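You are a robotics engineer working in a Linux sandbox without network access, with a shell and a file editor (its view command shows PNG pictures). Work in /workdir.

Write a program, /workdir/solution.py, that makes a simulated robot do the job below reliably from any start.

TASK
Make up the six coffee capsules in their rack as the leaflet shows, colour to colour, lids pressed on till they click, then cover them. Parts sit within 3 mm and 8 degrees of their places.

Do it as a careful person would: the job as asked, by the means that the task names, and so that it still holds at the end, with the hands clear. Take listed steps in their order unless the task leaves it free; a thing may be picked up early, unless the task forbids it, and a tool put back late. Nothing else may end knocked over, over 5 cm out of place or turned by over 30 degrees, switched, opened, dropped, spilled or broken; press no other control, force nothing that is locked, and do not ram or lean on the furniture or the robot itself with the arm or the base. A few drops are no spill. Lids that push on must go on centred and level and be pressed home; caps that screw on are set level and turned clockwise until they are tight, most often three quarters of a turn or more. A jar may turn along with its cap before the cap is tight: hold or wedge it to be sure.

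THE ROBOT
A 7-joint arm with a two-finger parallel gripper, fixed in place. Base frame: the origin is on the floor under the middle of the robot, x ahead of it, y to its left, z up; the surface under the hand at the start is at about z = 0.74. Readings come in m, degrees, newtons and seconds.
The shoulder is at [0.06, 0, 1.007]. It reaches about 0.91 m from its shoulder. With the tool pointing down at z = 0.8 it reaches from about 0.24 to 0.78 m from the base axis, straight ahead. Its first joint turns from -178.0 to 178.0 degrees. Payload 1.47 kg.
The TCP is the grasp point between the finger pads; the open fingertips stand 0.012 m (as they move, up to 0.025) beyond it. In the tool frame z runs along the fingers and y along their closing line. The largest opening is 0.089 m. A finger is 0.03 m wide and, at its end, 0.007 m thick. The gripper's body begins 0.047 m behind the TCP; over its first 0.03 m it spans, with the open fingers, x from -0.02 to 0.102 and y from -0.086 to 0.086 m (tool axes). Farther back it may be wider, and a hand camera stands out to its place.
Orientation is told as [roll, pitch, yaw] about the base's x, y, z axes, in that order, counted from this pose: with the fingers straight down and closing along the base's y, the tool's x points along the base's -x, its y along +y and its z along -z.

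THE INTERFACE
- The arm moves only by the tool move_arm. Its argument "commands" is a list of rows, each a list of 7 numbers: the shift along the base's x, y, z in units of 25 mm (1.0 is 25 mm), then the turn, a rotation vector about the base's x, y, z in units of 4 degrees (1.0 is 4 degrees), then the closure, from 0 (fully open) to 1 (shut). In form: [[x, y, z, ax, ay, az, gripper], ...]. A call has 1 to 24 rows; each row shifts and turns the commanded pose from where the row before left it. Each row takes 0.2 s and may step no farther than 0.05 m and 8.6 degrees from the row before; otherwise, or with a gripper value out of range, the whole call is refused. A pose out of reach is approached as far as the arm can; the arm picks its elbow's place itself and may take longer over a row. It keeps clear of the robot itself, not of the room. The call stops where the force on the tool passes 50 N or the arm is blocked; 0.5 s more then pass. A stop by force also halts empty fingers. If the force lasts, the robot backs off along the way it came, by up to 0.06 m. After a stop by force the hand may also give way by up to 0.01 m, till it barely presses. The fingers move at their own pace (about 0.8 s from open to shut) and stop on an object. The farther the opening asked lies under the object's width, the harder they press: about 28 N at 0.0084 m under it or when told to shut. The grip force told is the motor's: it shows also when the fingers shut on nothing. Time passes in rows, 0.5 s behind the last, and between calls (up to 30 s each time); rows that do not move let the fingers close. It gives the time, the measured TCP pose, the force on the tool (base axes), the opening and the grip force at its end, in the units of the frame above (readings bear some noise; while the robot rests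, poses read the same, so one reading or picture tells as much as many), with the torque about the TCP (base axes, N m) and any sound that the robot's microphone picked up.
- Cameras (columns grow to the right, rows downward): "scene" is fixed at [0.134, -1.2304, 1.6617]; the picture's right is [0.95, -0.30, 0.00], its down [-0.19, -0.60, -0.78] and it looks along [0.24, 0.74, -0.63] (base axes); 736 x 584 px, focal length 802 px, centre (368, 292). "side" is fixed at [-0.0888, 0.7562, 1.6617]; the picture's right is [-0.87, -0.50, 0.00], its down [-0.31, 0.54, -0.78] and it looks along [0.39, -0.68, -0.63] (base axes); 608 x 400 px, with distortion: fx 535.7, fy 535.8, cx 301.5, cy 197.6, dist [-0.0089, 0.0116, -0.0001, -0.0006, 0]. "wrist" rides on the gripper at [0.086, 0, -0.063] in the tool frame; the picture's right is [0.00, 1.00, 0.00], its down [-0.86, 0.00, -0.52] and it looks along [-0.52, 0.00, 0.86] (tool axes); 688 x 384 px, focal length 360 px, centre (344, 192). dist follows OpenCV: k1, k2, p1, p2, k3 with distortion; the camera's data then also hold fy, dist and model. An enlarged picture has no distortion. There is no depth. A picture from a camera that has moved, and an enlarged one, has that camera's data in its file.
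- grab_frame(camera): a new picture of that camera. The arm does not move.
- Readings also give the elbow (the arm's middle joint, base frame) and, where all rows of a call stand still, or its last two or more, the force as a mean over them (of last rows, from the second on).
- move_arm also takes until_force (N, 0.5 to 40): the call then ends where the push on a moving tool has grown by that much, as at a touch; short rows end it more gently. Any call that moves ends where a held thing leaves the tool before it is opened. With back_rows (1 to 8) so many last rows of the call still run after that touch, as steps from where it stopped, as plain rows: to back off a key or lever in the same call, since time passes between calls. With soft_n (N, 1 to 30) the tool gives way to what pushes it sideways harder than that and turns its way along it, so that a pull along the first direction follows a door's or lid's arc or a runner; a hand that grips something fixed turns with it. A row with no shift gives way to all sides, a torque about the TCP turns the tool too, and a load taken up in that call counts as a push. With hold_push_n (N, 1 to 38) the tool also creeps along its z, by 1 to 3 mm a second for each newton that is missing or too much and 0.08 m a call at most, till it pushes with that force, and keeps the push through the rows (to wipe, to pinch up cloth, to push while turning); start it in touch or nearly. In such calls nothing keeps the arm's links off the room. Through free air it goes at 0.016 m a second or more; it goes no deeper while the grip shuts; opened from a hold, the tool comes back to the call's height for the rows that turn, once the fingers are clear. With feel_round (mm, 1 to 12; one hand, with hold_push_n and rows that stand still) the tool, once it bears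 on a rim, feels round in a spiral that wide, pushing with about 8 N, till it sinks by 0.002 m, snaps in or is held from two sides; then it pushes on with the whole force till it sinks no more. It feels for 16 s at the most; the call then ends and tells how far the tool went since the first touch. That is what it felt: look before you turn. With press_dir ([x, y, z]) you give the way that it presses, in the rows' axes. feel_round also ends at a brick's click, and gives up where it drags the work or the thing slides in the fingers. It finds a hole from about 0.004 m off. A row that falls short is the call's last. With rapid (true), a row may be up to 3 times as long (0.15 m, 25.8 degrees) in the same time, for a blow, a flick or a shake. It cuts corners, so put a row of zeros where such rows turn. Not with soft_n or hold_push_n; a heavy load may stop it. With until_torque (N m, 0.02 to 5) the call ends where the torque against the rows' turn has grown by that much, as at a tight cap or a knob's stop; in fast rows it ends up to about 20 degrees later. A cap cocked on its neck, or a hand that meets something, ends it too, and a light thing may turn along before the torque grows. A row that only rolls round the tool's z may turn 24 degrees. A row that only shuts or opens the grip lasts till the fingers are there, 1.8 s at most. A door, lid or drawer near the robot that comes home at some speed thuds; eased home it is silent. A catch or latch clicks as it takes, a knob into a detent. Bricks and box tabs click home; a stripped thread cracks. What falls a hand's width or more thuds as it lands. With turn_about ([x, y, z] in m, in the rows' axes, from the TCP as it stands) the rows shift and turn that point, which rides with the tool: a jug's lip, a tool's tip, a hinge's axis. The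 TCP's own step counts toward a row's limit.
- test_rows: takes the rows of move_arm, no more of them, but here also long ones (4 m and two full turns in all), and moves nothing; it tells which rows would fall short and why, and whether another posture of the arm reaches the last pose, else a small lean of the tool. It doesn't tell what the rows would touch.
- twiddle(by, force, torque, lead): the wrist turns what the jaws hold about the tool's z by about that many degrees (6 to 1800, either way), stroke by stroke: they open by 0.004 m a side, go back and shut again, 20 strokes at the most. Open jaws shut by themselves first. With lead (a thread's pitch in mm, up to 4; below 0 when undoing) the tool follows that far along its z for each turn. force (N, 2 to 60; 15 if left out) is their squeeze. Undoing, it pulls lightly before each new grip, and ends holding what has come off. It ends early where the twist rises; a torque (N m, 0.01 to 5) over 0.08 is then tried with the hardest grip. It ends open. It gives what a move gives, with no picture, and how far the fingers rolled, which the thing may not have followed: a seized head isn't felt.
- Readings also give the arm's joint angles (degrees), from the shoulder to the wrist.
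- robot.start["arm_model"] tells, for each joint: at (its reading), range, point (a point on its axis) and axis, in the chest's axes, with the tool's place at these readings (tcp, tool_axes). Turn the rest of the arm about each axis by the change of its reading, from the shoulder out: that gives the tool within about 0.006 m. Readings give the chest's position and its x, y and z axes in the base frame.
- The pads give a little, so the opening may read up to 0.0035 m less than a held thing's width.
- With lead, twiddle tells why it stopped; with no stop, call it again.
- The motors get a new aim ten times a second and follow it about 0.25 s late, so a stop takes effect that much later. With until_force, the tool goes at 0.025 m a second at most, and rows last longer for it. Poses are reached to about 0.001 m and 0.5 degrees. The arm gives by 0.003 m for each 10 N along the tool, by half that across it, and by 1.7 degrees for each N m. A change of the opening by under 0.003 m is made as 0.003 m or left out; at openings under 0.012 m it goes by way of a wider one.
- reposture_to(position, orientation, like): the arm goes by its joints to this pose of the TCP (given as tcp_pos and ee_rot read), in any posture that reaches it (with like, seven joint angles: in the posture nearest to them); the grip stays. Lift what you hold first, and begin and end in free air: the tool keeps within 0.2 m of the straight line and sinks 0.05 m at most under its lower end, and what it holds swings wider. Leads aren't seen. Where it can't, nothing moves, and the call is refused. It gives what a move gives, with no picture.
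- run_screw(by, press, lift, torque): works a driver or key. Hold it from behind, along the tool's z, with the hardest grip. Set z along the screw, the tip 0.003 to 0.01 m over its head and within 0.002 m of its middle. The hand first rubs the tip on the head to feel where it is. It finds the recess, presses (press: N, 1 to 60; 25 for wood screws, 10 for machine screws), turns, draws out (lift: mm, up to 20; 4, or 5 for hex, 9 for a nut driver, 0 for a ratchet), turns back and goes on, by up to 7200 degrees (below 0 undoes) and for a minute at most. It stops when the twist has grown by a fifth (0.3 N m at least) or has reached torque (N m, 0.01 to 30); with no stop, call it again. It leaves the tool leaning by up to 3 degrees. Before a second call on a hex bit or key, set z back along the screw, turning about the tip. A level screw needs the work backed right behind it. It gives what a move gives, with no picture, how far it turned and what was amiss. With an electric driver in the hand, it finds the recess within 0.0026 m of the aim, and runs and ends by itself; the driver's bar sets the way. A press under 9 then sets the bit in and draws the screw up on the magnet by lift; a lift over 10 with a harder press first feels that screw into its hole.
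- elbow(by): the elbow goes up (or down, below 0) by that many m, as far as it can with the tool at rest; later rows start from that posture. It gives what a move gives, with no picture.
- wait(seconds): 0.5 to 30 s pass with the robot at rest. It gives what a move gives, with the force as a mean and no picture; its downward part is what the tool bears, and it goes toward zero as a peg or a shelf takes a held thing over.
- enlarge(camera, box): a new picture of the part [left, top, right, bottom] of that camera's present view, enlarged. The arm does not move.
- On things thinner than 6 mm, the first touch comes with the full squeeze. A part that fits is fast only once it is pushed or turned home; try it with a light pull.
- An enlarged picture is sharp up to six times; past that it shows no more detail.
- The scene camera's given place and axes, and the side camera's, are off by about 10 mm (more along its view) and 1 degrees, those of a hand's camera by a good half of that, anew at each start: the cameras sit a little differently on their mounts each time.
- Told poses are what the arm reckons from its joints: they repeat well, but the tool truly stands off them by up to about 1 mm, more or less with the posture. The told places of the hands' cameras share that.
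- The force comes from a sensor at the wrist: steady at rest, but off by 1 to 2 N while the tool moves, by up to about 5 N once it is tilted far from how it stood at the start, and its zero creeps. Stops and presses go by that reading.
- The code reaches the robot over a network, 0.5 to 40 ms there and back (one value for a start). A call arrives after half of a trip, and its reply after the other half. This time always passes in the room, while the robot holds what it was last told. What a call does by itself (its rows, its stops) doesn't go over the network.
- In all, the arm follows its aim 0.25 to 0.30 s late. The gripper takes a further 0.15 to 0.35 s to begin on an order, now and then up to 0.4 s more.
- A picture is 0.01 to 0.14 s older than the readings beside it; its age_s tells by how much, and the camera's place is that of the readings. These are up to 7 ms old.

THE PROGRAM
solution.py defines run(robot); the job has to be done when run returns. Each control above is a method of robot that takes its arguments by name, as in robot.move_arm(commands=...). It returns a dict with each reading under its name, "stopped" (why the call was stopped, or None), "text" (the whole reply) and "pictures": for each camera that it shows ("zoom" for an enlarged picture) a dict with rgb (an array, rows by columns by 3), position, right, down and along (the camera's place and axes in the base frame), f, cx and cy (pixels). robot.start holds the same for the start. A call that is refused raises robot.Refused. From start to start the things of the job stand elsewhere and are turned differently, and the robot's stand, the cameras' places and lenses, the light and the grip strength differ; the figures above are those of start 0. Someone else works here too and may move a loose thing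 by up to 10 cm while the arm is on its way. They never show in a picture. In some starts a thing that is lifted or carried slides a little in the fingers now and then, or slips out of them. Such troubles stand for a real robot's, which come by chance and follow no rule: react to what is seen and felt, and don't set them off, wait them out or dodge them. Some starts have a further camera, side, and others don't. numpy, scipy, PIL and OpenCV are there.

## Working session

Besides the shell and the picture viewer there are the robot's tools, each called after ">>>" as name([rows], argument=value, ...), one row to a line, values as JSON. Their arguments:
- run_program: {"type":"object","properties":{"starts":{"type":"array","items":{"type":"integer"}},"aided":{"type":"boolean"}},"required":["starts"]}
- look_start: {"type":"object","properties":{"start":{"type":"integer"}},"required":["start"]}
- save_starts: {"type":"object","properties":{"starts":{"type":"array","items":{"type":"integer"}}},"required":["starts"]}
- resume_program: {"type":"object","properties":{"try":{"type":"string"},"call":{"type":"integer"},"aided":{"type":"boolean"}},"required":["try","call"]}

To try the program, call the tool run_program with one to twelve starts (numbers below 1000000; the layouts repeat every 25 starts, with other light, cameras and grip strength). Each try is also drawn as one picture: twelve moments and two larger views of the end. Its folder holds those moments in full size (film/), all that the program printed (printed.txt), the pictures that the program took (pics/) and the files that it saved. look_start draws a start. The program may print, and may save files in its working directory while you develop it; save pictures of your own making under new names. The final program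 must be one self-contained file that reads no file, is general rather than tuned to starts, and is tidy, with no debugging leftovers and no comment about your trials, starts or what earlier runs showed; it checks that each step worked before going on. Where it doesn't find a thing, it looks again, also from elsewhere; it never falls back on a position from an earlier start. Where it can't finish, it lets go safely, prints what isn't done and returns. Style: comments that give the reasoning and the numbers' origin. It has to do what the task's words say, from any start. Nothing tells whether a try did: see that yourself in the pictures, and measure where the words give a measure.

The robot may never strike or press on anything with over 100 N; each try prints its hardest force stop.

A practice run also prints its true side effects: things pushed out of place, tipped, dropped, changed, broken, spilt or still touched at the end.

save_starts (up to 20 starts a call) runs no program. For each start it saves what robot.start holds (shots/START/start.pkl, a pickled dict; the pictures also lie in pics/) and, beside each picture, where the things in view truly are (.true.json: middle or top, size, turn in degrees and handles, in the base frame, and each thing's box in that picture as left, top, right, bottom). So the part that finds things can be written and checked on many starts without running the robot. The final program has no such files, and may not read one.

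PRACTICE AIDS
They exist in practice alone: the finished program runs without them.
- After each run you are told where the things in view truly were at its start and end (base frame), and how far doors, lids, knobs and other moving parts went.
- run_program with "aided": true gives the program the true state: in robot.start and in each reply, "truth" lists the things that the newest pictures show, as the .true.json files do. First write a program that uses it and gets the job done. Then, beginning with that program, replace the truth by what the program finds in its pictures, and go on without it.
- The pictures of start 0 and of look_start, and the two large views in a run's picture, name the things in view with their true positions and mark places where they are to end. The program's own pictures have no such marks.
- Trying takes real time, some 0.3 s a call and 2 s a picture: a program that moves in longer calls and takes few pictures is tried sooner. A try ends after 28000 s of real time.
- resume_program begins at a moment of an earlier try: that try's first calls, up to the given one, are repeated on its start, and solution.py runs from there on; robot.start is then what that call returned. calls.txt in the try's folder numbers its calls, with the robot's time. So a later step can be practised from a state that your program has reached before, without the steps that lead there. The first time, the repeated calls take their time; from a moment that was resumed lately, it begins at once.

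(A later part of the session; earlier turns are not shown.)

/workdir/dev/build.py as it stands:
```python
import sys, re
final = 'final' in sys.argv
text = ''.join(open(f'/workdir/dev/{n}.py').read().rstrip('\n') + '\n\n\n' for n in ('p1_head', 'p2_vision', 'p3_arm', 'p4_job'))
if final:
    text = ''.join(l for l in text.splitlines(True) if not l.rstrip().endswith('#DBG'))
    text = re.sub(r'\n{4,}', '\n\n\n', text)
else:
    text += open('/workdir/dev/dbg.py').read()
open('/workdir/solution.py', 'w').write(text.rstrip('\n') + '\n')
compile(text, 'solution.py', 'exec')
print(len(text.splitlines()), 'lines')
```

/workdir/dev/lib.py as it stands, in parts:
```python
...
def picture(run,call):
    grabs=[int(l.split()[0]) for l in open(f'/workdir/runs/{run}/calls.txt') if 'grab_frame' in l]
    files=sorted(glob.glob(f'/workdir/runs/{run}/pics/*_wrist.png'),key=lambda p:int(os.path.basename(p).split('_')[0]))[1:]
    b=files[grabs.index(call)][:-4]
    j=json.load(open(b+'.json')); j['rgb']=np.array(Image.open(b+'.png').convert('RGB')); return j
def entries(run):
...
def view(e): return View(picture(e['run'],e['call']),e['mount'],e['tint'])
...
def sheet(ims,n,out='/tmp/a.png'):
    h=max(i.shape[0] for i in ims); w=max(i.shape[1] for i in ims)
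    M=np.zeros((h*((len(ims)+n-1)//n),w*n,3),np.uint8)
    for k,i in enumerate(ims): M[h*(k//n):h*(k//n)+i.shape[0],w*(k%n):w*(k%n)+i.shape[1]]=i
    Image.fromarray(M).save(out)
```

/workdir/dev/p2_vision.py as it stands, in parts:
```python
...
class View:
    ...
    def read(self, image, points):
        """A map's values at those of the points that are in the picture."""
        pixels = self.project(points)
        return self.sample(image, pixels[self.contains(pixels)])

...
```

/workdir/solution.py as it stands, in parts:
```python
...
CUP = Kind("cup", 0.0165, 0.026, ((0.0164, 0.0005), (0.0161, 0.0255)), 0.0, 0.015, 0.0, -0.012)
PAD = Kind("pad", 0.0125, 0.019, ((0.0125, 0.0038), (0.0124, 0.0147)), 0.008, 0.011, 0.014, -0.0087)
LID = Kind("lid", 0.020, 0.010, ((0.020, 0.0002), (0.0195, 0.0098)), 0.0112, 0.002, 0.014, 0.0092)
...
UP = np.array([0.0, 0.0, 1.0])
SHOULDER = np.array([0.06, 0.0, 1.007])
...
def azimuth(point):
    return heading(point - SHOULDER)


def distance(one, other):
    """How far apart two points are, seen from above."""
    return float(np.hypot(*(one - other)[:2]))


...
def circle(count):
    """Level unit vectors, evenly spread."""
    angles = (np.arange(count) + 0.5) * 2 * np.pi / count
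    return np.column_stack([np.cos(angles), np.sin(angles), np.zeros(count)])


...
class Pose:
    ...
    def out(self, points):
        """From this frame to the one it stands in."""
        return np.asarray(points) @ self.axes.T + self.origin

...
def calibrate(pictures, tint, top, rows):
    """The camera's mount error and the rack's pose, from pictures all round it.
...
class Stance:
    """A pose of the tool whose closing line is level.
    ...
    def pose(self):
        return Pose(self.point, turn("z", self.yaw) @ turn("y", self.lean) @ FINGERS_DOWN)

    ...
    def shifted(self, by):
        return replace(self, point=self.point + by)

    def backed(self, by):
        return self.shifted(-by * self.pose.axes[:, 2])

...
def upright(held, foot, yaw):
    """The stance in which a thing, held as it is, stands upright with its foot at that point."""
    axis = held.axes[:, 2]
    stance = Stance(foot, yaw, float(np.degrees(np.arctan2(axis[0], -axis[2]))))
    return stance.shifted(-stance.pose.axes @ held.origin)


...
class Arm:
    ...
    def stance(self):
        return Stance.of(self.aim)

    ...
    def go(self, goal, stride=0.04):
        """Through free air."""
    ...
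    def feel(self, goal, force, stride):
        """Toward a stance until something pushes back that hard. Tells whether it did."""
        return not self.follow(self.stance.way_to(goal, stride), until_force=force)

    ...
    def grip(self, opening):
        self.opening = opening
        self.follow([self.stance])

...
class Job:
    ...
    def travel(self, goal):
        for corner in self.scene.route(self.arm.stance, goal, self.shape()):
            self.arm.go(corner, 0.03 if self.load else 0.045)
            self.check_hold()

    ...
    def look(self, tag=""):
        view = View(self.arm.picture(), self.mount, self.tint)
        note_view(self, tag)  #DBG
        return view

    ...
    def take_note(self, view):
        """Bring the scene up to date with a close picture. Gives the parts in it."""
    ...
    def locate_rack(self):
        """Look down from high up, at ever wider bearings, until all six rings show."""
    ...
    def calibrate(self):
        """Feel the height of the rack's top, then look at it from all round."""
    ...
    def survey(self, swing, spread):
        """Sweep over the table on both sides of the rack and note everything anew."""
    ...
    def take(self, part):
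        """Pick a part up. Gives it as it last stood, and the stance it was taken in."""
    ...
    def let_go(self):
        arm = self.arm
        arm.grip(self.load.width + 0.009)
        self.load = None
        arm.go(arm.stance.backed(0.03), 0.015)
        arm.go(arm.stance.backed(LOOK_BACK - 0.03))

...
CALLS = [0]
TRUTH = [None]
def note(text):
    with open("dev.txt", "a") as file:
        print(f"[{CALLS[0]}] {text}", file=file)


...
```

```bash
cd /workdir/runs; sed -n '1,200p' 012_start5/dev.txt | awk -F'[][]' '$2>=45 && $2<=100' | cut -c1-170;  awk -F'[][]' '$2>=195 && $2<=215' 012_start5/dev.txt | cut -c1-170; echo; grep -B3 -A8 TROUBLE 012_start4/dev.txt | cut -c1-170; awk -F'[][]' '$2>=486' 012_start5/calls_dev.txt | cut -c1-230
```

```text
[45] survey cover 0.52 leaflet 0.7836454510688782 18 teal lid 0.92 [0.536 0.222], gold lid 0.89 [0.564 0.409], red lid 0.88 [0.587 0.287], teal lid 0.88 [0.662 0.267], re
[45] == gold cup -> 3
[45] stance [ 75.855   0.431   0.78  180.      0.   ] room 0.028
[48] saw gold cup 0.91 [0.1644 0.4181 0.7526]
[48] stance [ 75.986   0.431   0.78  180.      0.   ] room 0.028
[52]    truth gripped: gold capsule cup in tool [ 0.4  0.  26.8] tilt 0 yaw -164
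[53] TROUBLE the arm stopped on its way (stopped in row 4: the held thing left the tool; the commanded pose is now the measured one)
[54]    truth trouble: gold capsule cup in tool [  3.1 -51.8  94.2] tilt 2 yaw -165
[54]    trouble: gold capsule cup in rack [-158.  276.   -8.] tilt 2  tool [-134.  230.   86.]
[54]    trouble: gold capsule cup in rack [ 18. 363.  -9.] tilt 0  tool [-134.  230.   86.]
[57]    lost: gold capsule cup in rack [-158.  276.   -9.] tilt 0  tool [-134.  229.  146.]
[57]    lost: gold capsule cup in rack [ 18. 363.  -9.] tilt 0  tool [-134.  229.  146.]
[57] == gold cup -> 3
[57] stance [ 75.986   0.431   0.78  230.      0.   ] room 0.011
[60] saw gold cup 0.77 [0.1143 0.434  0.7526]
[60] stance [ 82.869   0.437   0.78  180.      0.   ] room 0.030
[62] saw gold cup 0.91 [0.1141 0.434  0.7526]
[62] stance [ 82.891   0.437   0.78  180.      0.   ] room 0.029
[66]    truth gripped: gold capsule cup in tool [ 0.1 -0.7 26.1] tilt 0 yaw -172
[67] stance [ 44.18    0.533   0.821 180.      0.   ] room 0.034
[70]    truth hover cup 3: gold capsule cup in tool [-0.   0.3 26.5] tilt 0 yaw -172
[70] load 0.58 c 0.61 0.66 shift [0.8 0.1 0. ] tilt 0.2 yaw 0.0
[70] track 0.74 [-0.4 -0.4  0. ] 0.00
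[72] touch cup [  0.3   0.3 -11.9]
[72] insert cup sunk 11.9 of 12.0 force [ 0.2  0.2 -0.1]
[76] == teal cup -> 1
[76] stance [ 65.41   0.45   0.78 180.     0.  ] room 0.025
[79] saw teal cup 0.82 [0.2471 0.4093 0.7526]
[79] stance [ 65.435   0.45    0.78  180.      0.   ] room 0.025
[82] TROUBLE the fingers are 29 mm apart, not 33
[83]    truth trouble: teal capsule cup in tool [70.6  9.1 26.8] tilt 0 yaw 98
[83]    trouble: teal capsule cup in rack [-12. 182.  -9.] tilt 0  tool [-81. 165.  18.]
[83]    trouble: teal capsule cup in rack [-85. 438.  -9.] tilt 0  tool [-81. 165.  18.]
[86]    lost: teal capsule cup in rack [-12. 182.  -9.] tilt 0  tool [-81. 165.  78.]
[86]    lost: teal capsule cup in rack [-85. 438.  -9.] tilt 0  tool [-81. 165.  78.]
[86] == teal cup -> 1
[86] stance [ 65.435   0.45    0.78  180.      0.   ] room 0.025
[88] TROUBLE the teal cup is no longer where it was
[89]    trouble: teal capsule cup in rack [-12. 182.  -9.] tilt 0  tool [-81. 165.  98.]
[89]    trouble: teal capsule cup in rack [-85. 438.  -9.] tilt 0  tool [-81. 165.  98.]
[92]    lost: teal capsule cup in rack [-12. 182.  -9.] tilt 0  tool [-81. 165. 158.]
[92]    lost: teal capsule cup in rack [-85. 438.  -9.] tilt 0  tool [-81. 165. 158.]
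[92] == red cup -> 5
[92] stance [ 79.43    0.514   0.78  180.      0.   ] room 0.012
[95] saw red cup 0.87 [0.1544 0.5048 0.7526]
[95] stance [ 79.403   0.514   0.78  180.      0.   ] room 0.012
[99]    truth gripped: red capsule cup in tool [-0.   0.1 26.4] tilt 0 yaw 25
[100] stance [ 5.1256e+01  5.3600e-01  8.2200e-01  1.8000e+02 -1.0000e-01] room 0.026
[195] == gold pad -> 3
[195] stance [ 73.242   0.494   0.776 180.      0.   ] room 0.038
[198] saw gold pad 0.90 [0.2026 0.4733 0.7491]
[198] stance [ 73.235   0.494   0.776 180.      0.   ] room 0.037
[202]    truth gripped: gold coffee pad in tool [-0.6 -0.2 25.8] tilt 0 yaw -68
[203] stance [ 44.219   0.533   0.832 180.     -0.3  ] room 0.025
[204] TROUBLE the arm stopped on its way (stopped in row 6: the held thing left the tool; the commanded pose is now the measured one)
[205]    trouble: gold coffee pad in rack [-143.  418.  -13.] tilt 0  tool [  5. 108.  83.]
[205]    trouble: gold coffee pad in rack [-18. 158. -13.] tilt 0  tool [  5. 108.  83.]
[208]    lost: gold coffee pad in rack [-143.  418.  -13.] tilt 0  tool [  5. 108. 142.]
[208]    lost: gold coffee pad in rack [-18. 158. -13.] tilt 0  tool [  5. 108. 142.]
[208] == gold pad -> 3
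[208] stance [ 62.293   0.507   0.776 180.      0.   ] room 0.021
[211] saw gold pad 0.90 [0.2958 0.4489 0.7491]
[211] stance [ 62.286   0.507   0.776 180.      0.   ] room 0.021
[215]    truth gripped: gold coffee pad in tool [-0.3 -0.3 26. ] tilt 0 yaw -78

[67] saw gold cup 0.94 [0.2815 0.4261 0.7526]
[67] stance [ 62.532   0.48    0.78  180.      0.   ] room 0.013
[71]    truth gripped: gold capsule cup in tool [-0.4 -0.7 27.2] tilt 0 yaw -128
[72] TROUBLE the arm stopped on its way (stopped in row 4: the held thing left the tool; the commanded pose is now the measured one)
[73]    truth trouble: gold capsule cup in tool [-3.3 -5.3 92.5] tilt 5 yaw -149
[73]    trouble: gold capsule cup in rack [-150.  207.   -7.] tilt 5  tool [-144.  203.   86.]
[73]    trouble: gold capsule cup in rack [ 84. 356.  -9.] tilt 0  tool [-144.  203.   86.]
[76]    lost: gold capsule cup in rack [-152.  206.   -9.] tilt 0  tool [-144.  203.  146.]
[76]    lost: gold capsule cup in rack [ 84. 356.  -9.] tilt 0  tool [-144.  203.  146.]
[76] == gold cup -> 3
[76] stance [ 63.135   0.475   0.78  180.      0.   ] room 0.018
[79] saw gold cup 0.93 [0.2744 0.423  0.7526]
[487] t 559.0 rows 2 {} p [0.7369, 0.0963, 0.8396] miss [-0.2  0.  -1.2] rot [0.1, 0.2, -171.8] F [0.1, 0.0, 0.4] gap 0.0428 0.1 q [5.9, 51.3, 3.9, 61.8, -3.4, 66.8, 1.5] []
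[488] t 560.9 rows 7 {'until_force': 4} p [0.7372, 0.096, 0.8044] miss [ 0.1 -0.3 -1.4] rot [0.1, 0.2, -171.8] F [0.1, -0.3, 0.5] gap 0.0428 0.0 q [5.9, 53.7, 3.8, 63.5, -3.6, 62.7, 1.5] []
[489] t 562.3 rows 1 {} p [0.7372, 0.0959, 0.8046] miss [ 0.1 -0.4 -1.2] rot [0.1, 0.2, -171.8] F [0.0, -0.5, 0.4] gap 0.0236 24.7 q [5.9, 53.7, 3.8, 63.5, -3.6, 62.8, 1.5] []
[491] t 563.8 rows 4 {} p [0.737, 0.0957, 0.8724] miss [-0.1 -0.6 -1.4] rot [0.1, 0.1, -171.8] F [-0.2, -0.2, -1.4] gap 0.0236 24.7 q [6.0, 50.0, 3.9, 58.8, -3.3, 71.2, 1.3] []
[493] t 567.6 rows 16 {} p [0.4244, 0.3512, 0.8729] miss [ 0.2 -0.2 -0.5] rot [0.3, 0.3, -109.1] F [0.1, -0.5, -1.5] gap 0.0236 24.8 q [21.0, 14.1, 24.1, 117.2, -7.6, 49.8, -21.5] []
[494] t 568.4 rows 1 {} p [0.4236, 0.3514, 0.8654] miss [-0.6  0.  -0.6] rot [0.2, 0.3, -108.6] F [0.0, -0.2, -1.4] gap 0.0236 25.1 q [21.1, 14.8, 24.1, 117.7, -8.0, 48.7, -21.7] []
[496] t 569.4 rows 2 {} p [0.4237, 0.3512, 0.8534] miss [ 0.1 -0.5 -0.6] rot [0.2, 0.3, -108.5] F [0.0, -0.1, -1.3] gap 0.0236 24.6 q [21.4, 16.0, 23.8, 118.3, -8.8, 47.0, -21.1] []
[497] t 572.5 rows 15 {'until_force': 4} p [0.424, 0.3517, 0.8231] miss [ 0.4  0.  13.3] rot [-0.2, 0.3, -108.7] F [-0.1, 0.0, -1.4] gap 0.0236 24.9 q [21.9, 19.5, 22.9, 119.2, -10.5, 43.1, -20.0] ['stopped in row 13: the force on
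[498] t 574.1 rows 5 {} p [0.4226, 0.3513, 0.8665] miss [-1.  -0.4  0.5] rot [0.2, 0.5, -108.2] F [0.2, -0.2, -1.5] gap 0.0236 25.4 q [20.9, 14.4, 24.3, 118.0, -7.8, 48.5, -22.2] []
[500] t 575.1 rows 2 {} p [0.4225, 0.3491, 0.8534] miss [-0.2 -0.4 -0.6] rot [0.2, 0.5, -107.7] F [-0.2, 0.0, -1.3] gap 0.0236 24.9 q [20.9, 15.5, 24.0, 119.0, -8.5, 46.6, -22.3] []
[501] t 578.5 rows 15 {'until_force': 4} p [0.4221, 0.3488, 0.8179] miss [-0.6 -0.7  8.1] rot [0.2, 0.4, -107.7] F [-0.1, 0.0, -1.2] gap 0.0236 24.8 q [21.8, 19.4, 22.9, 120.4, -11.1, 41.6, -20.5] ['stopped in row 14: the force on
[502] t 580.1 rows 5 {} p [0.4222, 0.349, 0.8666] miss [-0.5 -0.5  0.6] rot [0.1, -0.1, -108.2] F [-0.1, -0.2, -1.2] gap 0.0236 24.7 q [20.9, 14.5, 24.2, 117.7, -7.9, 49.4, -22.2] []
[504] t 581.1 rows 2 {} p [0.4214, 0.3486, 0.8546] miss [0.2 0.4 0.6] rot [0.1, -0.1, -108.2] F [0.0, -0.3, -1.3] gap 0.0236 24.8 q [21.1, 15.5, 24.0, 118.6, -8.6, 47.6, -21.6] []
[505] t 584.5 rows 15 {'until_force': 4} p [0.4211, 0.3485, 0.8179] miss [-0.1  0.3  8.1] rot [0.0, -0.1, -108.2] F [0.0, 0.0, -1.1] gap 0.0236 24.8 q [22.0, 19.6, 22.8, 120.1, -11.2, 42.4, -19.8] ['stopped in row 14: the force on
[506] t 586.0 rows 5 {} p [0.421, 0.3481, 0.866] miss [-0.2 -0.1 -0. ] rot [-0.1, 0.3, -108.1] F [0.0, 0.2, -1.5] gap 0.0236 24.7 q [20.6, 14.1, 24.4, 118.5, -7.3, 48.7, -22.7] []
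```

```bash
cd /workdir/dev
cat > /tmp/v.py <<'E'
exec(open('/workdir/dev/lib.py').read())
E=[e for e in entries('012_start5') if e['tag'].startswith('cover')]
ims=[np.asarray(view(e).picture['rgb']) for e in E[:4]]
E3=[e for e in entries('012_start3') if e['tag'] in('lost','trouble')]
ims+=[np.asarray(view(e).picture['rgb']) for e in E3[:2]]
sheet(ims,2)
E
python3 /tmp/v.py
```

```text
(no output)
```

View /tmp/a.png

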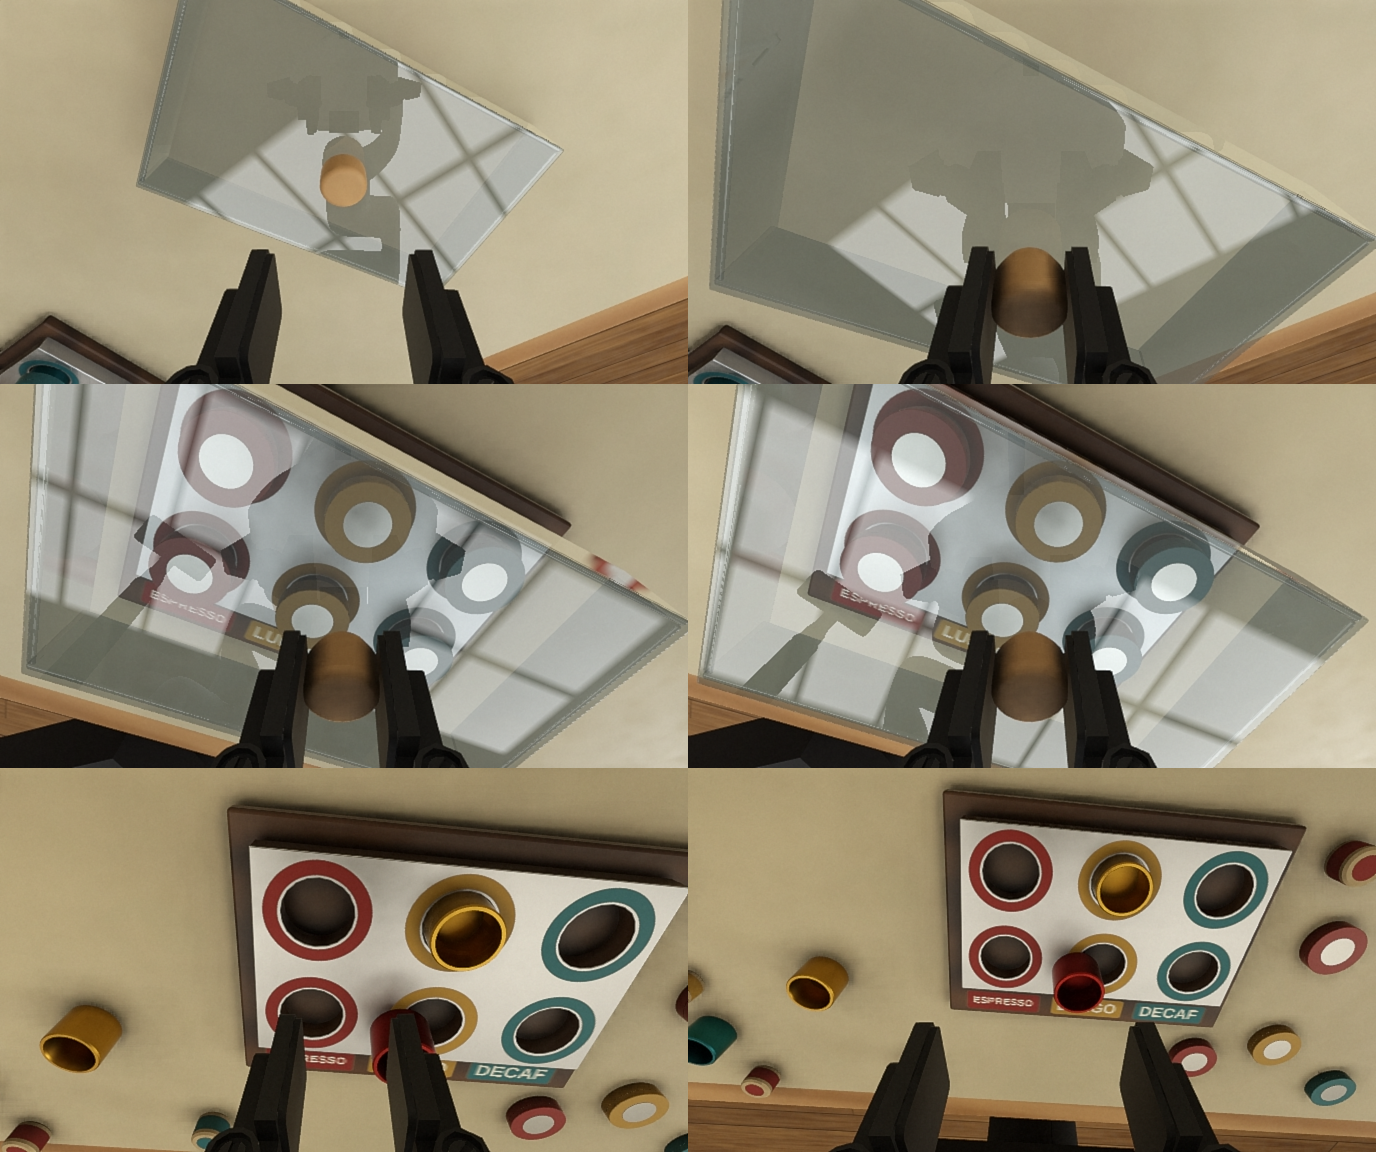

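```bash
cd /workdir/dev; python3 build.py; cat > ex8.py <<'E'

def run(robot):
    global CUP
    job = Job(robot)
    object.__setattr__(CUP, 'tips', 0.003)
    arm, scene = job.arm, job.scene
    job.locate_rack(); job.calibrate(); job.survey(90, 54)
    for k in range(10):
        cups = sorted((p for p in scene.loose if p.kind is CUP), key=lambda p: distance(p.middle, SHOULDER))[:4]
        try:
            part, grasp = job.take(cups[k % len(cups)])
            job.look("hover0")
            job.travel(Stance(scene.rack.out([-0.13, 0, 0.09]), azimuth(scene.rack.origin) + 180))
            job.look("hover1")
            job.travel(grasp.shifted(UP * 0.03))
            job.look("hover2")
            arm.feel(grasp, 3, 0.004)
            scene.loose.append(part)
            job.let_go()
        except Trouble as t:
            note(f"TROUBLE {t}")
            job.look("trouble")
            job.load = None
            arm.grip(0.06)
            arm.go(arm.stance.backed(0.06))
            job.take_note(job.look("lost"))
E
cat ex8.py >> ../solution.py
```

```text
1306 lines
```

>>> run_program(starts=[2,4,5,6], aided=true)

```text
start 2: the program ran to its end; ended at 240 s after 205 calls; force stops 1, the hardest at 50 N; side effects: none; picture: runs/013_start2/film.png
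truly, at the start (base frame, m): red capsule cup middle [0.319, -0.065, 0.753], turned -180.0 degrees; red coffee pad middle [0.303, 0.218, 0.749], turned 61.0 degrees; red capsule cup middle [0.506, 0.156, 0.753], turned 82.0 degrees; red coffee pad middle [0.672, 0.203, 0.749], turned 9.0 degrees; gold capsule cup middle [0.453, 0.038, 0.753], turned 166.0 degrees; gold coffee pad middle [0.474, -0.357, 0.749], turned -16.0 degrees; gold capsule cup middle [0.487, 0.22, 0.753], turned 5.0 degrees; gold coffee pad middle [0.582, 0.15, 0.749], turned 97.0 degrees; teal capsule cup middle [0.553, 0.057, 0.753], turned -69.0 degrees; teal coffee pad middle [0.376, 0.0, 0.749], turned -125.0 degrees; teal capsule cup middle [0.509, -0.011, 0.753], turned 98.0 degrees; teal coffee pad middle [0.37, -0.179, 0.749], turned -139.0 degrees; clear cover middle [0.7, -0.476, 0.769], turned 76.0 degrees; red capsule lid middle [0.354, -0.545, 0.745], turned 161.0 degrees; red capsule lid middle [0.349, -0.398, 0.745], turned -133.0 degrees; gold capsule lid middle [0.399, -0.634, 0.745], turned 93.0 degrees
truly, at the end (base frame, m): red capsule cup middle [0.32, -0.067, 0.753], turned -179.0 degrees; red coffee pad middle [0.303, 0.218, 0.749], turned 61.0 degrees; red capsule cup middle [0.506, 0.155, 0.753], turned 83.0 degrees; red coffee pad middle [0.672, 0.203, 0.749], turned 9.0 degrees; gold capsule cup middle [0.405, 0.116, 0.753], turned 165.0 degrees; gold coffee pad middle [0.474, -0.357, 0.749], turned -16.0 degrees; gold capsule cup middle [0.487, 0.22, 0.753], turned 5.0 degrees; gold coffee pad middle [0.582, 0.15, 0.749], turned 97.0 degrees; teal capsule cup middle [0.553, 0.057, 0.753], turned -69.0 degrees; teal coffee pad middle [0.376, 0.0, 0.749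], turned -125.0 degrees; teal capsule cup middle [0.509, -0.013, 0.753], turned 99.0 degrees; teal coffee pad middle [0.37, -0.179, 0.749], turned -139.0 degrees; clear cover middle [0.7, -0.476, 0.769], turned 76.0 degrees; red capsule lid middle [0.354, -0.545, 0.745], turned 161.0 degrees; red capsule lid middle [0.349, -0.398, 0.745], turned -133.0 degrees; gold capsule lid middle [0.399, -0.634, 0.745], turned 93.0 degrees

start 4: the program ran to its end; ended at 252 s after 213 calls; force stops 0; side effects: none; picture: runs/013_start4/film.png
truly, at the start (base frame, m): red capsule cup middle [0.138, 0.628, 0.753], turned 31.0 degrees; red coffee pad middle [0.495, 0.677, 0.749], turned -121.0 degrees; red capsule cup middle [0.435, 0.545, 0.753], turned 123.0 degrees; red coffee pad middle [0.356, 0.578, 0.749], turned -137.0 degrees; gold capsule cup middle [0.281, 0.426, 0.753], turned 115.0 degrees; gold coffee pad middle [0.255, 0.372, 0.749], turned -145.0 degrees; gold capsule cup middle [0.334, 0.696, 0.753], turned -113.0 degrees; gold coffee pad middle [0.541, 0.523, 0.749], turned -154.0 degrees; teal capsule cup middle [0.316, 0.326, 0.753], turned 95.0 degrees; teal coffee pad middle [0.202, 0.426, 0.749], turned -39.0 degrees; teal capsule cup middle [0.206, 0.61, 0.753], turned -53.0 degrees; teal coffee pad middle [0.247, 0.475, 0.749], turned 76.0 degrees; clear cover middle [0.812, 0.272, 0.769], turned -52.0 degrees; red capsule lid middle [0.64, 0.074, 0.745], turned -157.0 degrees; red capsule lid middle [0.484, 0.124, 0.745], turned -23.0 degrees; gold capsule lid middle [0.709, 0.141, 0.745], turned -87.0 degrees
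truly, at the end (base frame, m): red capsule cup middle [0.068, 0.648, 0.753], turned 30.0 degrees; red coffee pad middle [0.495, 0.677, 0.749], turned -121.0 degrees; red capsule cup middle [0.435, 0.545, 0.753], turned 123.0 degrees; red coffee pad middle [0.356, 0.578, 0.749], turned -137.0 degrees; gold capsule cup middle [0.281, 0.426, 0.753], turned 121.0 degrees; gold coffee pad middle [0.255, 0.372, 0.749], turned -145.0 degrees; gold capsule cup middle [0.334, 0.696, 0.753], turned -113.0 degrees; gold coffee pad middle [0.541, 0.523, 0.749], turned -154.0 degrees; teal capsule cup middle [0.393, 0.338, 0.753], turned 90.0 degrees; teal coffee pad middle [0.202, 0.426, 0.749], turned -39.0 degrees; teal capsule cup middle [0.207, 0.611, 0.753], turned -54.0 degrees; teal coffee pad middle [0.247, 0.475, 0.749], turned 76.0 degrees; clear cover middle [0.812, 0.272, 0.769], turned -52.0 degrees; red capsule lid middle [0.64, 0.074, 0.745], turned -157.0 degrees; red capsule lid middle [0.484, 0.124, 0.745], turned -23.0 degrees; gold capsule lid middle [0.709, 0.141, 0.745], turned -87.0 degrees

start 5: the program ran to its end; ended at 269 s after 219 calls; force stops 0; side effects: none; picture: runs/013_start5/film.png
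truly, at the start (base frame, m): red capsule cup middle [0.461, 0.46, 0.753], turned -146.0 degrees; red coffee pad middle [0.19, 0.725, 0.749], turned -129.0 degrees; red capsule cup middle [0.154, 0.505, 0.753], turned -76.0 degrees; red coffee pad middle [0.149, 0.681, 0.749], turned -111.0 degrees; gold capsule cup middle [0.164, 0.418, 0.753], turned 92.0 degrees; gold coffee pad middle [0.024, 0.545, 0.749], turned -32.0 degrees; gold capsule cup middle [0.178, 0.62, 0.753], turned 101.0 degrees; gold coffee pad middle [0.203, 0.473, 0.749], turned -175.0 degrees; teal capsule cup middle [0.247, 0.409, 0.753], turned -24.0 degrees; teal coffee pad middle [0.08, 0.493, 0.749], turned 8.0 degrees; teal capsule cup middle [0.051, 0.6, 0.753], turned 137.0 degrees; teal coffee pad middle [0.258, 0.523, 0.749], turned 54.0 degrees; clear cover middle [0.74, 0.095, 0.769], turned -108.0 degrees; red capsule lid middle [0.586, 0.287, 0.745], turned -72.0 degrees; red capsule lid middle [0.321, 0.228, 0.745], turned 22.0 degrees; gold capsule lid middle [0.447, 0.147, 0.745], turned 20.0 degrees
truly, at the end (base frame, m): red capsule cup middle [0.461, 0.46, 0.753], turned -146.0 degrees; red coffee pad middle [0.19, 0.725, 0.749], turned -129.0 degrees; red capsule cup middle [0.146, 0.577, 0.753], turned -79.0 degrees; red coffee pad middle [0.149, 0.681, 0.749], turned -111.0 degrees; gold capsule cup middle [0.164, 0.417, 0.753], turned 91.0 degrees; gold coffee pad middle [0.024, 0.545, 0.749], turned -32.0 degrees; gold capsule cup middle [0.178, 0.62, 0.753], turned 101.0 degrees; gold coffee pad middle [0.203, 0.473, 0.749], turned -175.0 degrees; teal capsule cup middle [0.248, 0.409, 0.753], turned -25.0 degrees; teal coffee pad middle [0.08, 0.493, 0.749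], turned 8.0 degrees; teal capsule cup middle [0.052, 0.599, 0.753], turned 136.0 degrees; teal coffee pad middle [0.258, 0.523, 0.749], turned 54.0 degrees; clear cover middle [0.74, 0.095, 0.769], turned -108.0 degrees; red capsule lid middle [0.586, 0.287, 0.745], turned -72.0 degrees; red capsule lid middle [0.321, 0.228, 0.745], turned 22.0 degrees; gold capsule lid middle [0.447, 0.147, 0.745], turned 20.0 degrees

start 6: the program ran to its end; ended at 237 s after 214 calls; force stops 0; side effects: none; picture: runs/013_start6/film.png
truly, at the start (base frame, m): red capsule cup middle [0.224, 0.351, 0.753], turned -98.0 degrees; red coffee pad middle [0.352, 0.509, 0.749], turned 33.0 degrees; red capsule cup middle [0.302, 0.568, 0.753], turned -15.0 degrees; red coffee pad middle [0.106, 0.466, 0.749], turned -171.0 degrees; gold capsule cup middle [0.35, 0.8, 0.753], turned 33.0 degrees; gold coffee pad middle [0.263, 0.466, 0.749], turned -19.0 degrees; gold capsule cup middle [0.08, 0.716, 0.753], turned -103.0 degrees; gold coffee pad middle [0.256, 0.402, 0.749], turned -51.0 degrees; teal capsule cup middle [0.321, 0.249, 0.753], turned 10.0 degrees; teal coffee pad middle [0.115, 0.597, 0.749], turned 156.0 degrees; teal capsule cup middle [0.279, 0.667, 0.753], turned 74.0 degrees; teal coffee pad middle [0.252, 0.726, 0.749], turned 132.0 degrees; clear cover middle [0.616, 0.25, 0.769], turned -137.0 degrees; red capsule lid middle [0.412, 0.233, 0.745], turned 14.0 degrees; red capsule lid middle [0.773, 0.15, 0.745], turned -37.0 degrees; gold capsule lid middle [0.492, 0.121, 0.745], turned 125.0 degrees
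truly, at the end (base frame, m): red capsule cup middle [0.224, 0.351, 0.753], turned -99.0 degrees; red coffee pad middle [0.352, 0.509, 0.749], turned 33.0 degrees; red capsule cup middle [0.302, 0.567, 0.753], turned -15.0 degrees; red coffee pad middle [0.106, 0.466, 0.749], turned -171.0 degrees; gold capsule cup middle [0.35, 0.8, 0.753], turned 33.0 degrees; gold coffee pad middle [0.263, 0.466, 0.749], turned -19.0 degrees; gold capsule cup middle [0.08, 0.716, 0.753], turned -103.0 degrees; gold coffee pad middle [0.256, 0.402, 0.749], turned -51.0 degrees; teal capsule cup middle [0.296, 0.301, 0.753], turned 9.0 degrees; teal coffee pad middle [0.115, 0.597, 0.749], turned 156.0 degrees; teal capsule cup middle [0.277, 0.667, 0.753], turned 99.0 degrees; teal coffee pad middle [0.252, 0.726, 0.749], turned 132.0 degrees; clear cover middle [0.616, 0.25, 0.769], turned -137.0 degrees; red capsule lid middle [0.412, 0.233, 0.745], turned 14.0 degrees; red capsule lid middle [0.773, 0.15, 0.745], turned -37.0 degrees; gold capsule lid middle [0.492, 0.121, 0.745], turned 125.0 degrees
```

```bash
cd /workdir/runs; for s in 2 4 5 6; do echo start $s; grep -E "truth (gripped|hover)|TROUBLE|lost" 013_start$s/dev.txt | sed -E 's/ +truth (gripped|hover.): ([a-z]+) capsule cup in tool/ \1/' | cut -c1-120 | awk '/gripped/{printf "\n"} {printf "%s | ", $0}' | sed -E 's/ yaw -?[0-9]+//g; s/\[[0-9]+\] hover./h/g; s/ +/ /g' | cut -c1-330; echo; done; grep -B4 -A3 "stopped.*50\|passed" 013_start2/calls_dev.txt | cut -c1-330 | head -30
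```

```text
start 2

[48] gripped [-1. 0.1 16.5] tilt 0 | h [-0.8 -0.1 16.3] tilt 0 | h [-0.6 0.9 16.7] tilt 0 | h [-1. -0.2 16.5] tilt 0 | [65] TROUBLE the fingers are 29 mm apart, not 33 | [69] lost: gold capsule cup in rack [-91. 317. -10.] tilt 0 tool [-42. 238. 67.] | [69] lost: gold capsule cup in rack [ -9. 420. -10.] tilt 0 tool [-42. 238. 6
[76] gripped [-0.7 0.7 15.8] tilt 0 | h [-0.8 0.2 15.8] tilt 0 | h [-1.1 0.6 14.9] tilt 0 | h [-1.3 1.2 16.2] tilt 0 | 
[96] gripped [-0.9 0.4 15.8] tilt 0 | h [-1.1 0.2 15.7] tilt 0 | h [-0.5 0.2 15.6] tilt 0 | h [-1.2 0.7 16.3] tilt 0 | 
[114] gripped [-1.6 0.5 15.7] tilt 0 | h [-1. 0.3 15.4] tilt 0 | h [-1.4 0.6 15.6] tilt 0 | h [-1.6 1. 15.5] tilt 0 | [128] TROUBLE the gold cup is no longer where it was | [132] lost: red capsule cup in rack [-176. 134. -10.] tilt 0 tool [-43. 238. 146.] | [132] lost: red capsule cup in rack [ 10. 355. -10.] tilt 0 tool [-43. 2
[139] gripped [ 0.3 0.5 16.2] tilt 0 | h [-0.2 0.2 16. ] tilt 0 | h [ 0. 0.6 15.6] tilt 0 | h [-0.4 1.4 16.5] tilt 0 | 
[157] gripped [-1.6 0.4 15.8] tilt 0 | h [-0.8 0.8 15.8] tilt 0 | h [-0.6 0.5 15.6] tilt 0 | h [-1.5 -0. 15.6] tilt 0 | 
[175] gripped [-0.7 0.7 16.5] tilt 0 | h [-0.2 0.2 16.7] tilt 0 | h [-0.5 0.8 16.3] tilt 0 | h [-0.5 0.1 16.7] tilt 0 | 
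[193] gripped [-1.3 0.6 16.2] tilt 0 | h [-0.7 0. 16.4] tilt 0 | h [-1.5 0.5 16.7] tilt 0 | h [-1.8 0.6 16.3] tilt 0 | 

start 4

[48] gripped [-0.2 -0.7 15.9] tilt 0 | h [-0.1 -0.1 15.6] tilt 0 | h [-0. -1. 15.7] tilt 0 | [54] TROUBLE the arm stopped on its way (stopped in row 5: the held thing left the tool; the commanded pose is now the m | [58] lost: teal capsule cup in rack [-129. 62. -9.] tilt 0 tool [-185. 97. 150.] | [58] lost: teal capsule cup in 
[65] gripped [-0.8 -0.7 15. ] tilt 0 | h [-0.3 -0.6 15.4] tilt 0 | h [-0.3 -0.6 15.3] tilt 0 | h [ 0.2 -0.1 15.2] tilt 0 | 
[83] gripped [ 0.9 -0.1 15.8] tilt 0 | h [ 0.4 -0.1 16.5] tilt 0 | h [ 0.1 0.1 16.3] tilt 0 | h [ 0.6 -0.4 15.8] tilt 0 | 
[101] gripped [-0.7 0. 14.5] tilt 0 | h [-0.1 -0.1 14.6] tilt 0 | h [ 0.3 -0.2 14.4] tilt 0 | h [-0.1 0.3 14.2] tilt 0 | 
[119] gripped [-0.7 -0.7 14.9] tilt 0 | h [-0.6 0.4 15. ] tilt 0 | h [-0.8 0.1 14.6] tilt 0 | h [-1. -0.2 14.7] tilt 0 | 
[137] gripped [-0.9 -0. 14.8] tilt 0 | h [-0.1 -0.6 14.9] tilt 0 | h [-0.9 0.4 14.8] tilt 0 | h [-0.3 -0.1 14.7] tilt 0 | 
[155] gripped [ 0.5 0. 15.6] tilt 0 | h [ 0. -0.5 15.3] tilt 0 | h [ 0. -0.3 15.1] tilt 0 | h [ 0.6 -0.6 15.3] tilt 0 | [172] TROUBLE the fingers are 29 mm apart, not 33 | [176] lost: red capsule cup in rack [-139. 511. -9.] tilt 0 tool [-102. 447. 66.] | [176] lost: red capsule cup in rack [ 48. 178. -9.] tilt 0 tool [-102. 447
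[183] gripped [-0.1 -0.2 15. ] tilt 0 | h [-0.6 -0. 15.1] tilt 0 | h [-0.7 -0.1 15.1] tilt 0 | h [-0.3 -0.4 14.7] tilt 0 | 
[201] gripped [-0.8 0.1 15.2] tilt 0 | h [-0.6 -0.1 15.1] tilt 0 | h [-0.6 0.2 14.9] tilt 0 | h [-0.4 -0.6 15.7] tilt 0 | 

start 5

[52] gripped [-0.1 -0.3 14.9] tilt 0 | h [ 0. 0.6 14.1] tilt 0 | h [-0.4 0.2 14.7] tilt 0 | h [-0.9 0.4 14.5] tilt 0 | 
[70] gripped [-0.8 -0.1 15.3] tilt 0 | h [-0.5 0.6 15.1] tilt 0 | h [-0.7 -0.4 15.5] tilt 0 | h [-1. 0.2 15.5] tilt 0 | 
[88] gripped [ 0. -0. 14.9] tilt 0 | h [-0. 0.1 14.6] tilt 0 | h [ 0.4 0.5 15.1] tilt 0 | h [-0.1 -0.2 15.1] tilt 0 | 
[106] gripped [-0.6 0.1 15.3] tilt 0 | h [-0.5 0. 14.9] tilt 0 | h [ 0. 0. 15.8] tilt 0 | h [-0.5 0.4 15.3] tilt 0 | 
[124] gripped [-1.7 -0.3 14.9] tilt 0 | h [-1.6 0.2 14.7] tilt 0 | h [-1.7 -0. 18.4] tilt 0 | h [-2.1 -0.2 17.6] tilt 0 | 
[143] gripped [-0.1 0.2 15. ] tilt 0 | h [-0.4 0.1 15.2] tilt 0 | h [-0.1 0.2 14.7] tilt 0 | h [-0.3 -0.1 15.1] tilt 0 | [160] TROUBLE the fingers are 29 mm apart, not 33 | [164] lost: red capsule cup in rack [106. 49. -9.] tilt 0 tool [-79. 297. 66.] | [164] lost: red capsule cup in rack [-34. 355. -9.] tilt 0 tool [-79. 297. 6
[171] gripped [-0.1 -0. 15.3] tilt 0 | h [ 0.1 0.5 15.4] tilt 0 | h [-0.3 -0.4 15.3] tilt 0 | h [-0.6 -0.1 17.1] tilt 0 | 
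[189] gripped [-0.5 -0.1 14.9] tilt 0 | h [-0.2 -0.5 15.4] tilt 0 | h [-0.7 -0.1 15. ] tilt 0 | h [-1.1 0.5 14.8] tilt 0 | 
[207] gripped [-0.6 -0.3 15.6] tilt 0 | h [-0.4 0.2 14.8] tilt 0 | h [ 0.2 0.2 15.6] tilt 0 | h [-1.1 -0.1 15.5] tilt 0 | 

start 6
[51] TROUBLE the fingers are 30 mm apart, not 33 | [55] lost: teal capsule cup in rack [-173. 55. -8.] tilt 0 tool [-193. -1. 66.] | [55] lost: teal capsule cup in rack [ 74. 324. -8.] tilt 0 tool [-193. -1. 66.] | 
[62] gripped [ 0.7 -0.3 14.7] tilt 0 | h [ 0.7 0.2 14.4] tilt 0 | h [ 0.5 -0. 14.2] tilt 0 | h [ 1.2 0.2 14.2] tilt 0 | 
[80] gripped [ 0.5 0.2 14.2] tilt 0 | h [ 0.2 0.5 14.3] tilt 0 | h [-0.4 0.1 14.4] tilt 0 | h [ 0.2 0.1 13.8] tilt 0 | 
[98] gripped [ 0.4 -0.3 14.4] tilt 0 | h [ 0.9 0.3 14.3] tilt 0 | h [ 1. -0.1 13.8] tilt 0 | h [ 0.9 0.1 13.9] tilt 0 | 
[118] gripped [ 0. -0.1 14.5] tilt 0 | h [ 0.7 -0.1 14.5] tilt 0 | h [-0. 0.3 14. ] tilt 0 | h [ 0.9 0. 14.3] tilt 0 | 
[136] gripped [ 0.1 -0.1 14.3] tilt 0 | h [ 0.3 -0.1 14.5] tilt 0 | h [ 0.7 0.4 14. ] tilt 0 | h [-0.1 0. 14.7] tilt 0 | 
[154] gripped [ 0. 0.3 14.2] tilt 0 | h [ 0.3 -0. 13.9] tilt 0 | h [ 0.2 0.4 14.4] tilt 0 | h [-0. 0.4 14.4] tilt 0 | 
[172] gripped [ 0.6 -0. 14.2] tilt 0 | [173] TROUBLE the arm stopped on its way (stopped in row 4: the held thing left the tool; the commanded pose is now the | [177] lost: teal capsule cup in rack [-172. 54. -8.] tilt 0 tool [ 74. 325. 134.] | [177] lost: teal capsule cup in rack [ 73. 326. -8.] tilt 0 tool [ 74. 325. 134.] | 
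[184] gripped [ 0.8 0. 14.3] tilt 0 | h [ 0.5 -0.4 15.6] tilt 0 | h [ 0.3 -0.3 15.8] tilt 0 | h [ 0.5 0. 16. ] tilt 0 | 
[202] gripped [ 1.4 0.5 13.9] tilt 0 | h [ 1. 0.7 13.8] tilt 0 | h [ 1.5 -0.2 14.1] tilt 0 | h [ 0.9 0.5 14. ] tilt 0 | 

[2] t 3.1 rows 0 {} p [0.4036, -0.2911, 1.1201] miss [ 0.1 -0.4  0.1] rot [0.2, -0.2, 49.9] F [0.0, -0.1, -0.1] gap 0.0887 0.0 q [-39.8, -4.4, -0.6, 96.7, 0.2, 87.9, 89.7] []
[3] t 3.8 rows 1 {} p [0.4037, -0.2906, 1.12] miss [0.2 0.1 0. ] rot [0.0, 0.3, 49.9] F [0.0, -0.3, 0.1] gap 0.0887 0.0 q [-39.6, -4.7, -0.4, 97.0, -0.3, 87.6, 90.1] []
[5] t 6.0 rows 4 {} p [0.4884, -0.1725, 1.1197] miss [-0.4  0.6 -0.3] rot [0.0, 0.4, 68.0] F [-0.2, -0.3, -0.2] gap 0.0 23.2 q [-30.2, -2.4, 8.2, 94.5, -0.1, 87.8, 90.0] []
[6] t 8.1 rows 8 {} p [0.4889, -0.1728, 0.8174] miss [0.1 0.3 0.2] rot [0.0, 0.3, 68.1] F [-0.1, -0.2, 0.1] gap 0.0 22.3 q [-28.1, 12.0, 6.3, 129.3, -2.6, 38.8, 92.0] []
[7] t 10.6 rows 16 {'until_force': 4} p [0.4889, -0.1733, 0.7879] miss [ 0.1 -0.3 30.7] rot [0.0, 0.2, 68.1] F [-0.9, 0.2, 1.5] gap 0.0 0.1 q [-27.7, 15.9, 5.7, 130.0, -3.2, 34.2, 92.3] ['stops so far: 1, the hardest at 50 N', 'stopped in row 10: the force on the tool passed its limit at 50 N (the readings are from a']
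[8] t 11.3 rows 1 {} p [0.489, -0.1732, 0.7912] miss [0.1 0.1 0.3] rot [-0.1, 0.3, 68.1] F [0.1, -0.2, 0.3] gap 0.0 0.1 q [-27.7, 15.4, 5.7, 130.1, -3.1, 34.6, 92.3] ['stops so far: 1, the hardest at 50 N']
[9] t 13.0 rows 7 {'until_force': 3} p [0.4892, -0.1735, 0.788] miss [ 0.3 -0.2  3. ] rot [0.0, 0.2, 68.1] F [-0.4, -0.4, 0.5] gap 0.0 0.0 q [-27.6, 15.9, 5.6, 130.0, -3.2, 34.2, 92.3] ['stops so far: 1, the hardest at 50 N', 'stopped in row 6: the force on the tool changed by as much as was asked; the commanded pos']
[10] t 14.2 rows 3 {} p [0.4884, -0.1731, 0.8872] miss [-0.8  0.4 -0.8] rot [-0.1, 0.3, 68.1] F [0.0, 0.1, -0.1] gap 0.0 0.0 q [-27.3, 4.2, 5.5, 126.0, -0.9, 49.8, 90.7] ['stops so far: 1, the hardest at 50 N']
```

```bash
cd /workdir/dev
python3 build.py; cat > ex9.py <<'E'

def run(robot):
    job = Job(robot)
    arm, scene = job.arm, job.scene
    job.locate_rack(); job.calibrate(); job.survey(90, 54)
    rng = np.random.default_rng(int(abs(scene.rack.origin[1]) * 1e4))
    used = []
    for k in range(9):
        kind = (CUP, PAD, LID)[k % 3]
        mine = sorted((p for p in scene.loose if p.kind is kind and all(distance(p.middle, u) > 0.05 for u in used)), key=lambda p: distance(p.middle, SHOULDER))
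        try:
            part, grasp = job.take(mine[0])
            others = [p.middle for p in scene.loose if distance(p.middle, SHOULDER) < 0.62 and all(distance(p.middle, u) > 0.07 for u in used)]
            if k % 2 and others:
                target = others[rng.integers(len(others))] + circle(16)[rng.integers(16)] * rng.uniform(0.012, 0.028)
            else:
                target = scene.rack.out([rng.uniform(-0.07, 0.06), rng.uniform(-0.1, 0.1), 0])
            used.append(target)
            job.travel(upright(job.load.held, np.array([*target[:2], scene.table + 0.068]), azimuth(target) + 180))
            arm.grip(0.06)
            job.load = None
            robot.wait(seconds=2); CALLS[0] += 1
            for swing in (90, 180, 270):
                s = Stance(np.array([*target[:2], scene.table + 0.13]), azimuth(target) + swing)
                arm.go(s.shifted(s.pose.axes[:, 0] * 0.0))
                job.look(f"stray {part} {swing}")
            for t in TRUTH[0]:
                if distance(np.array(t['centre']), target) < 0.2 and t['name'].split()[::2] == job.name.split():
                    note(f"DROP {k} {t['name']} moved {((np.array(t['centre']) - [*target[:2], scene.table]) * 1e3).round()} tilt {t.get('tilt')}")
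                    used.append(np.array(t['centre']))
        except (Trouble, IndexError) as t:
            note(f"TROUBLE {t}")
            job.load = None
            arm.grip(0.06)
            arm.go(arm.stance.backed(0.06))
            job.take_note(job.look("lost"))
E
cat ex9.py >> ../solution.py
```

```text
1306 lines
```

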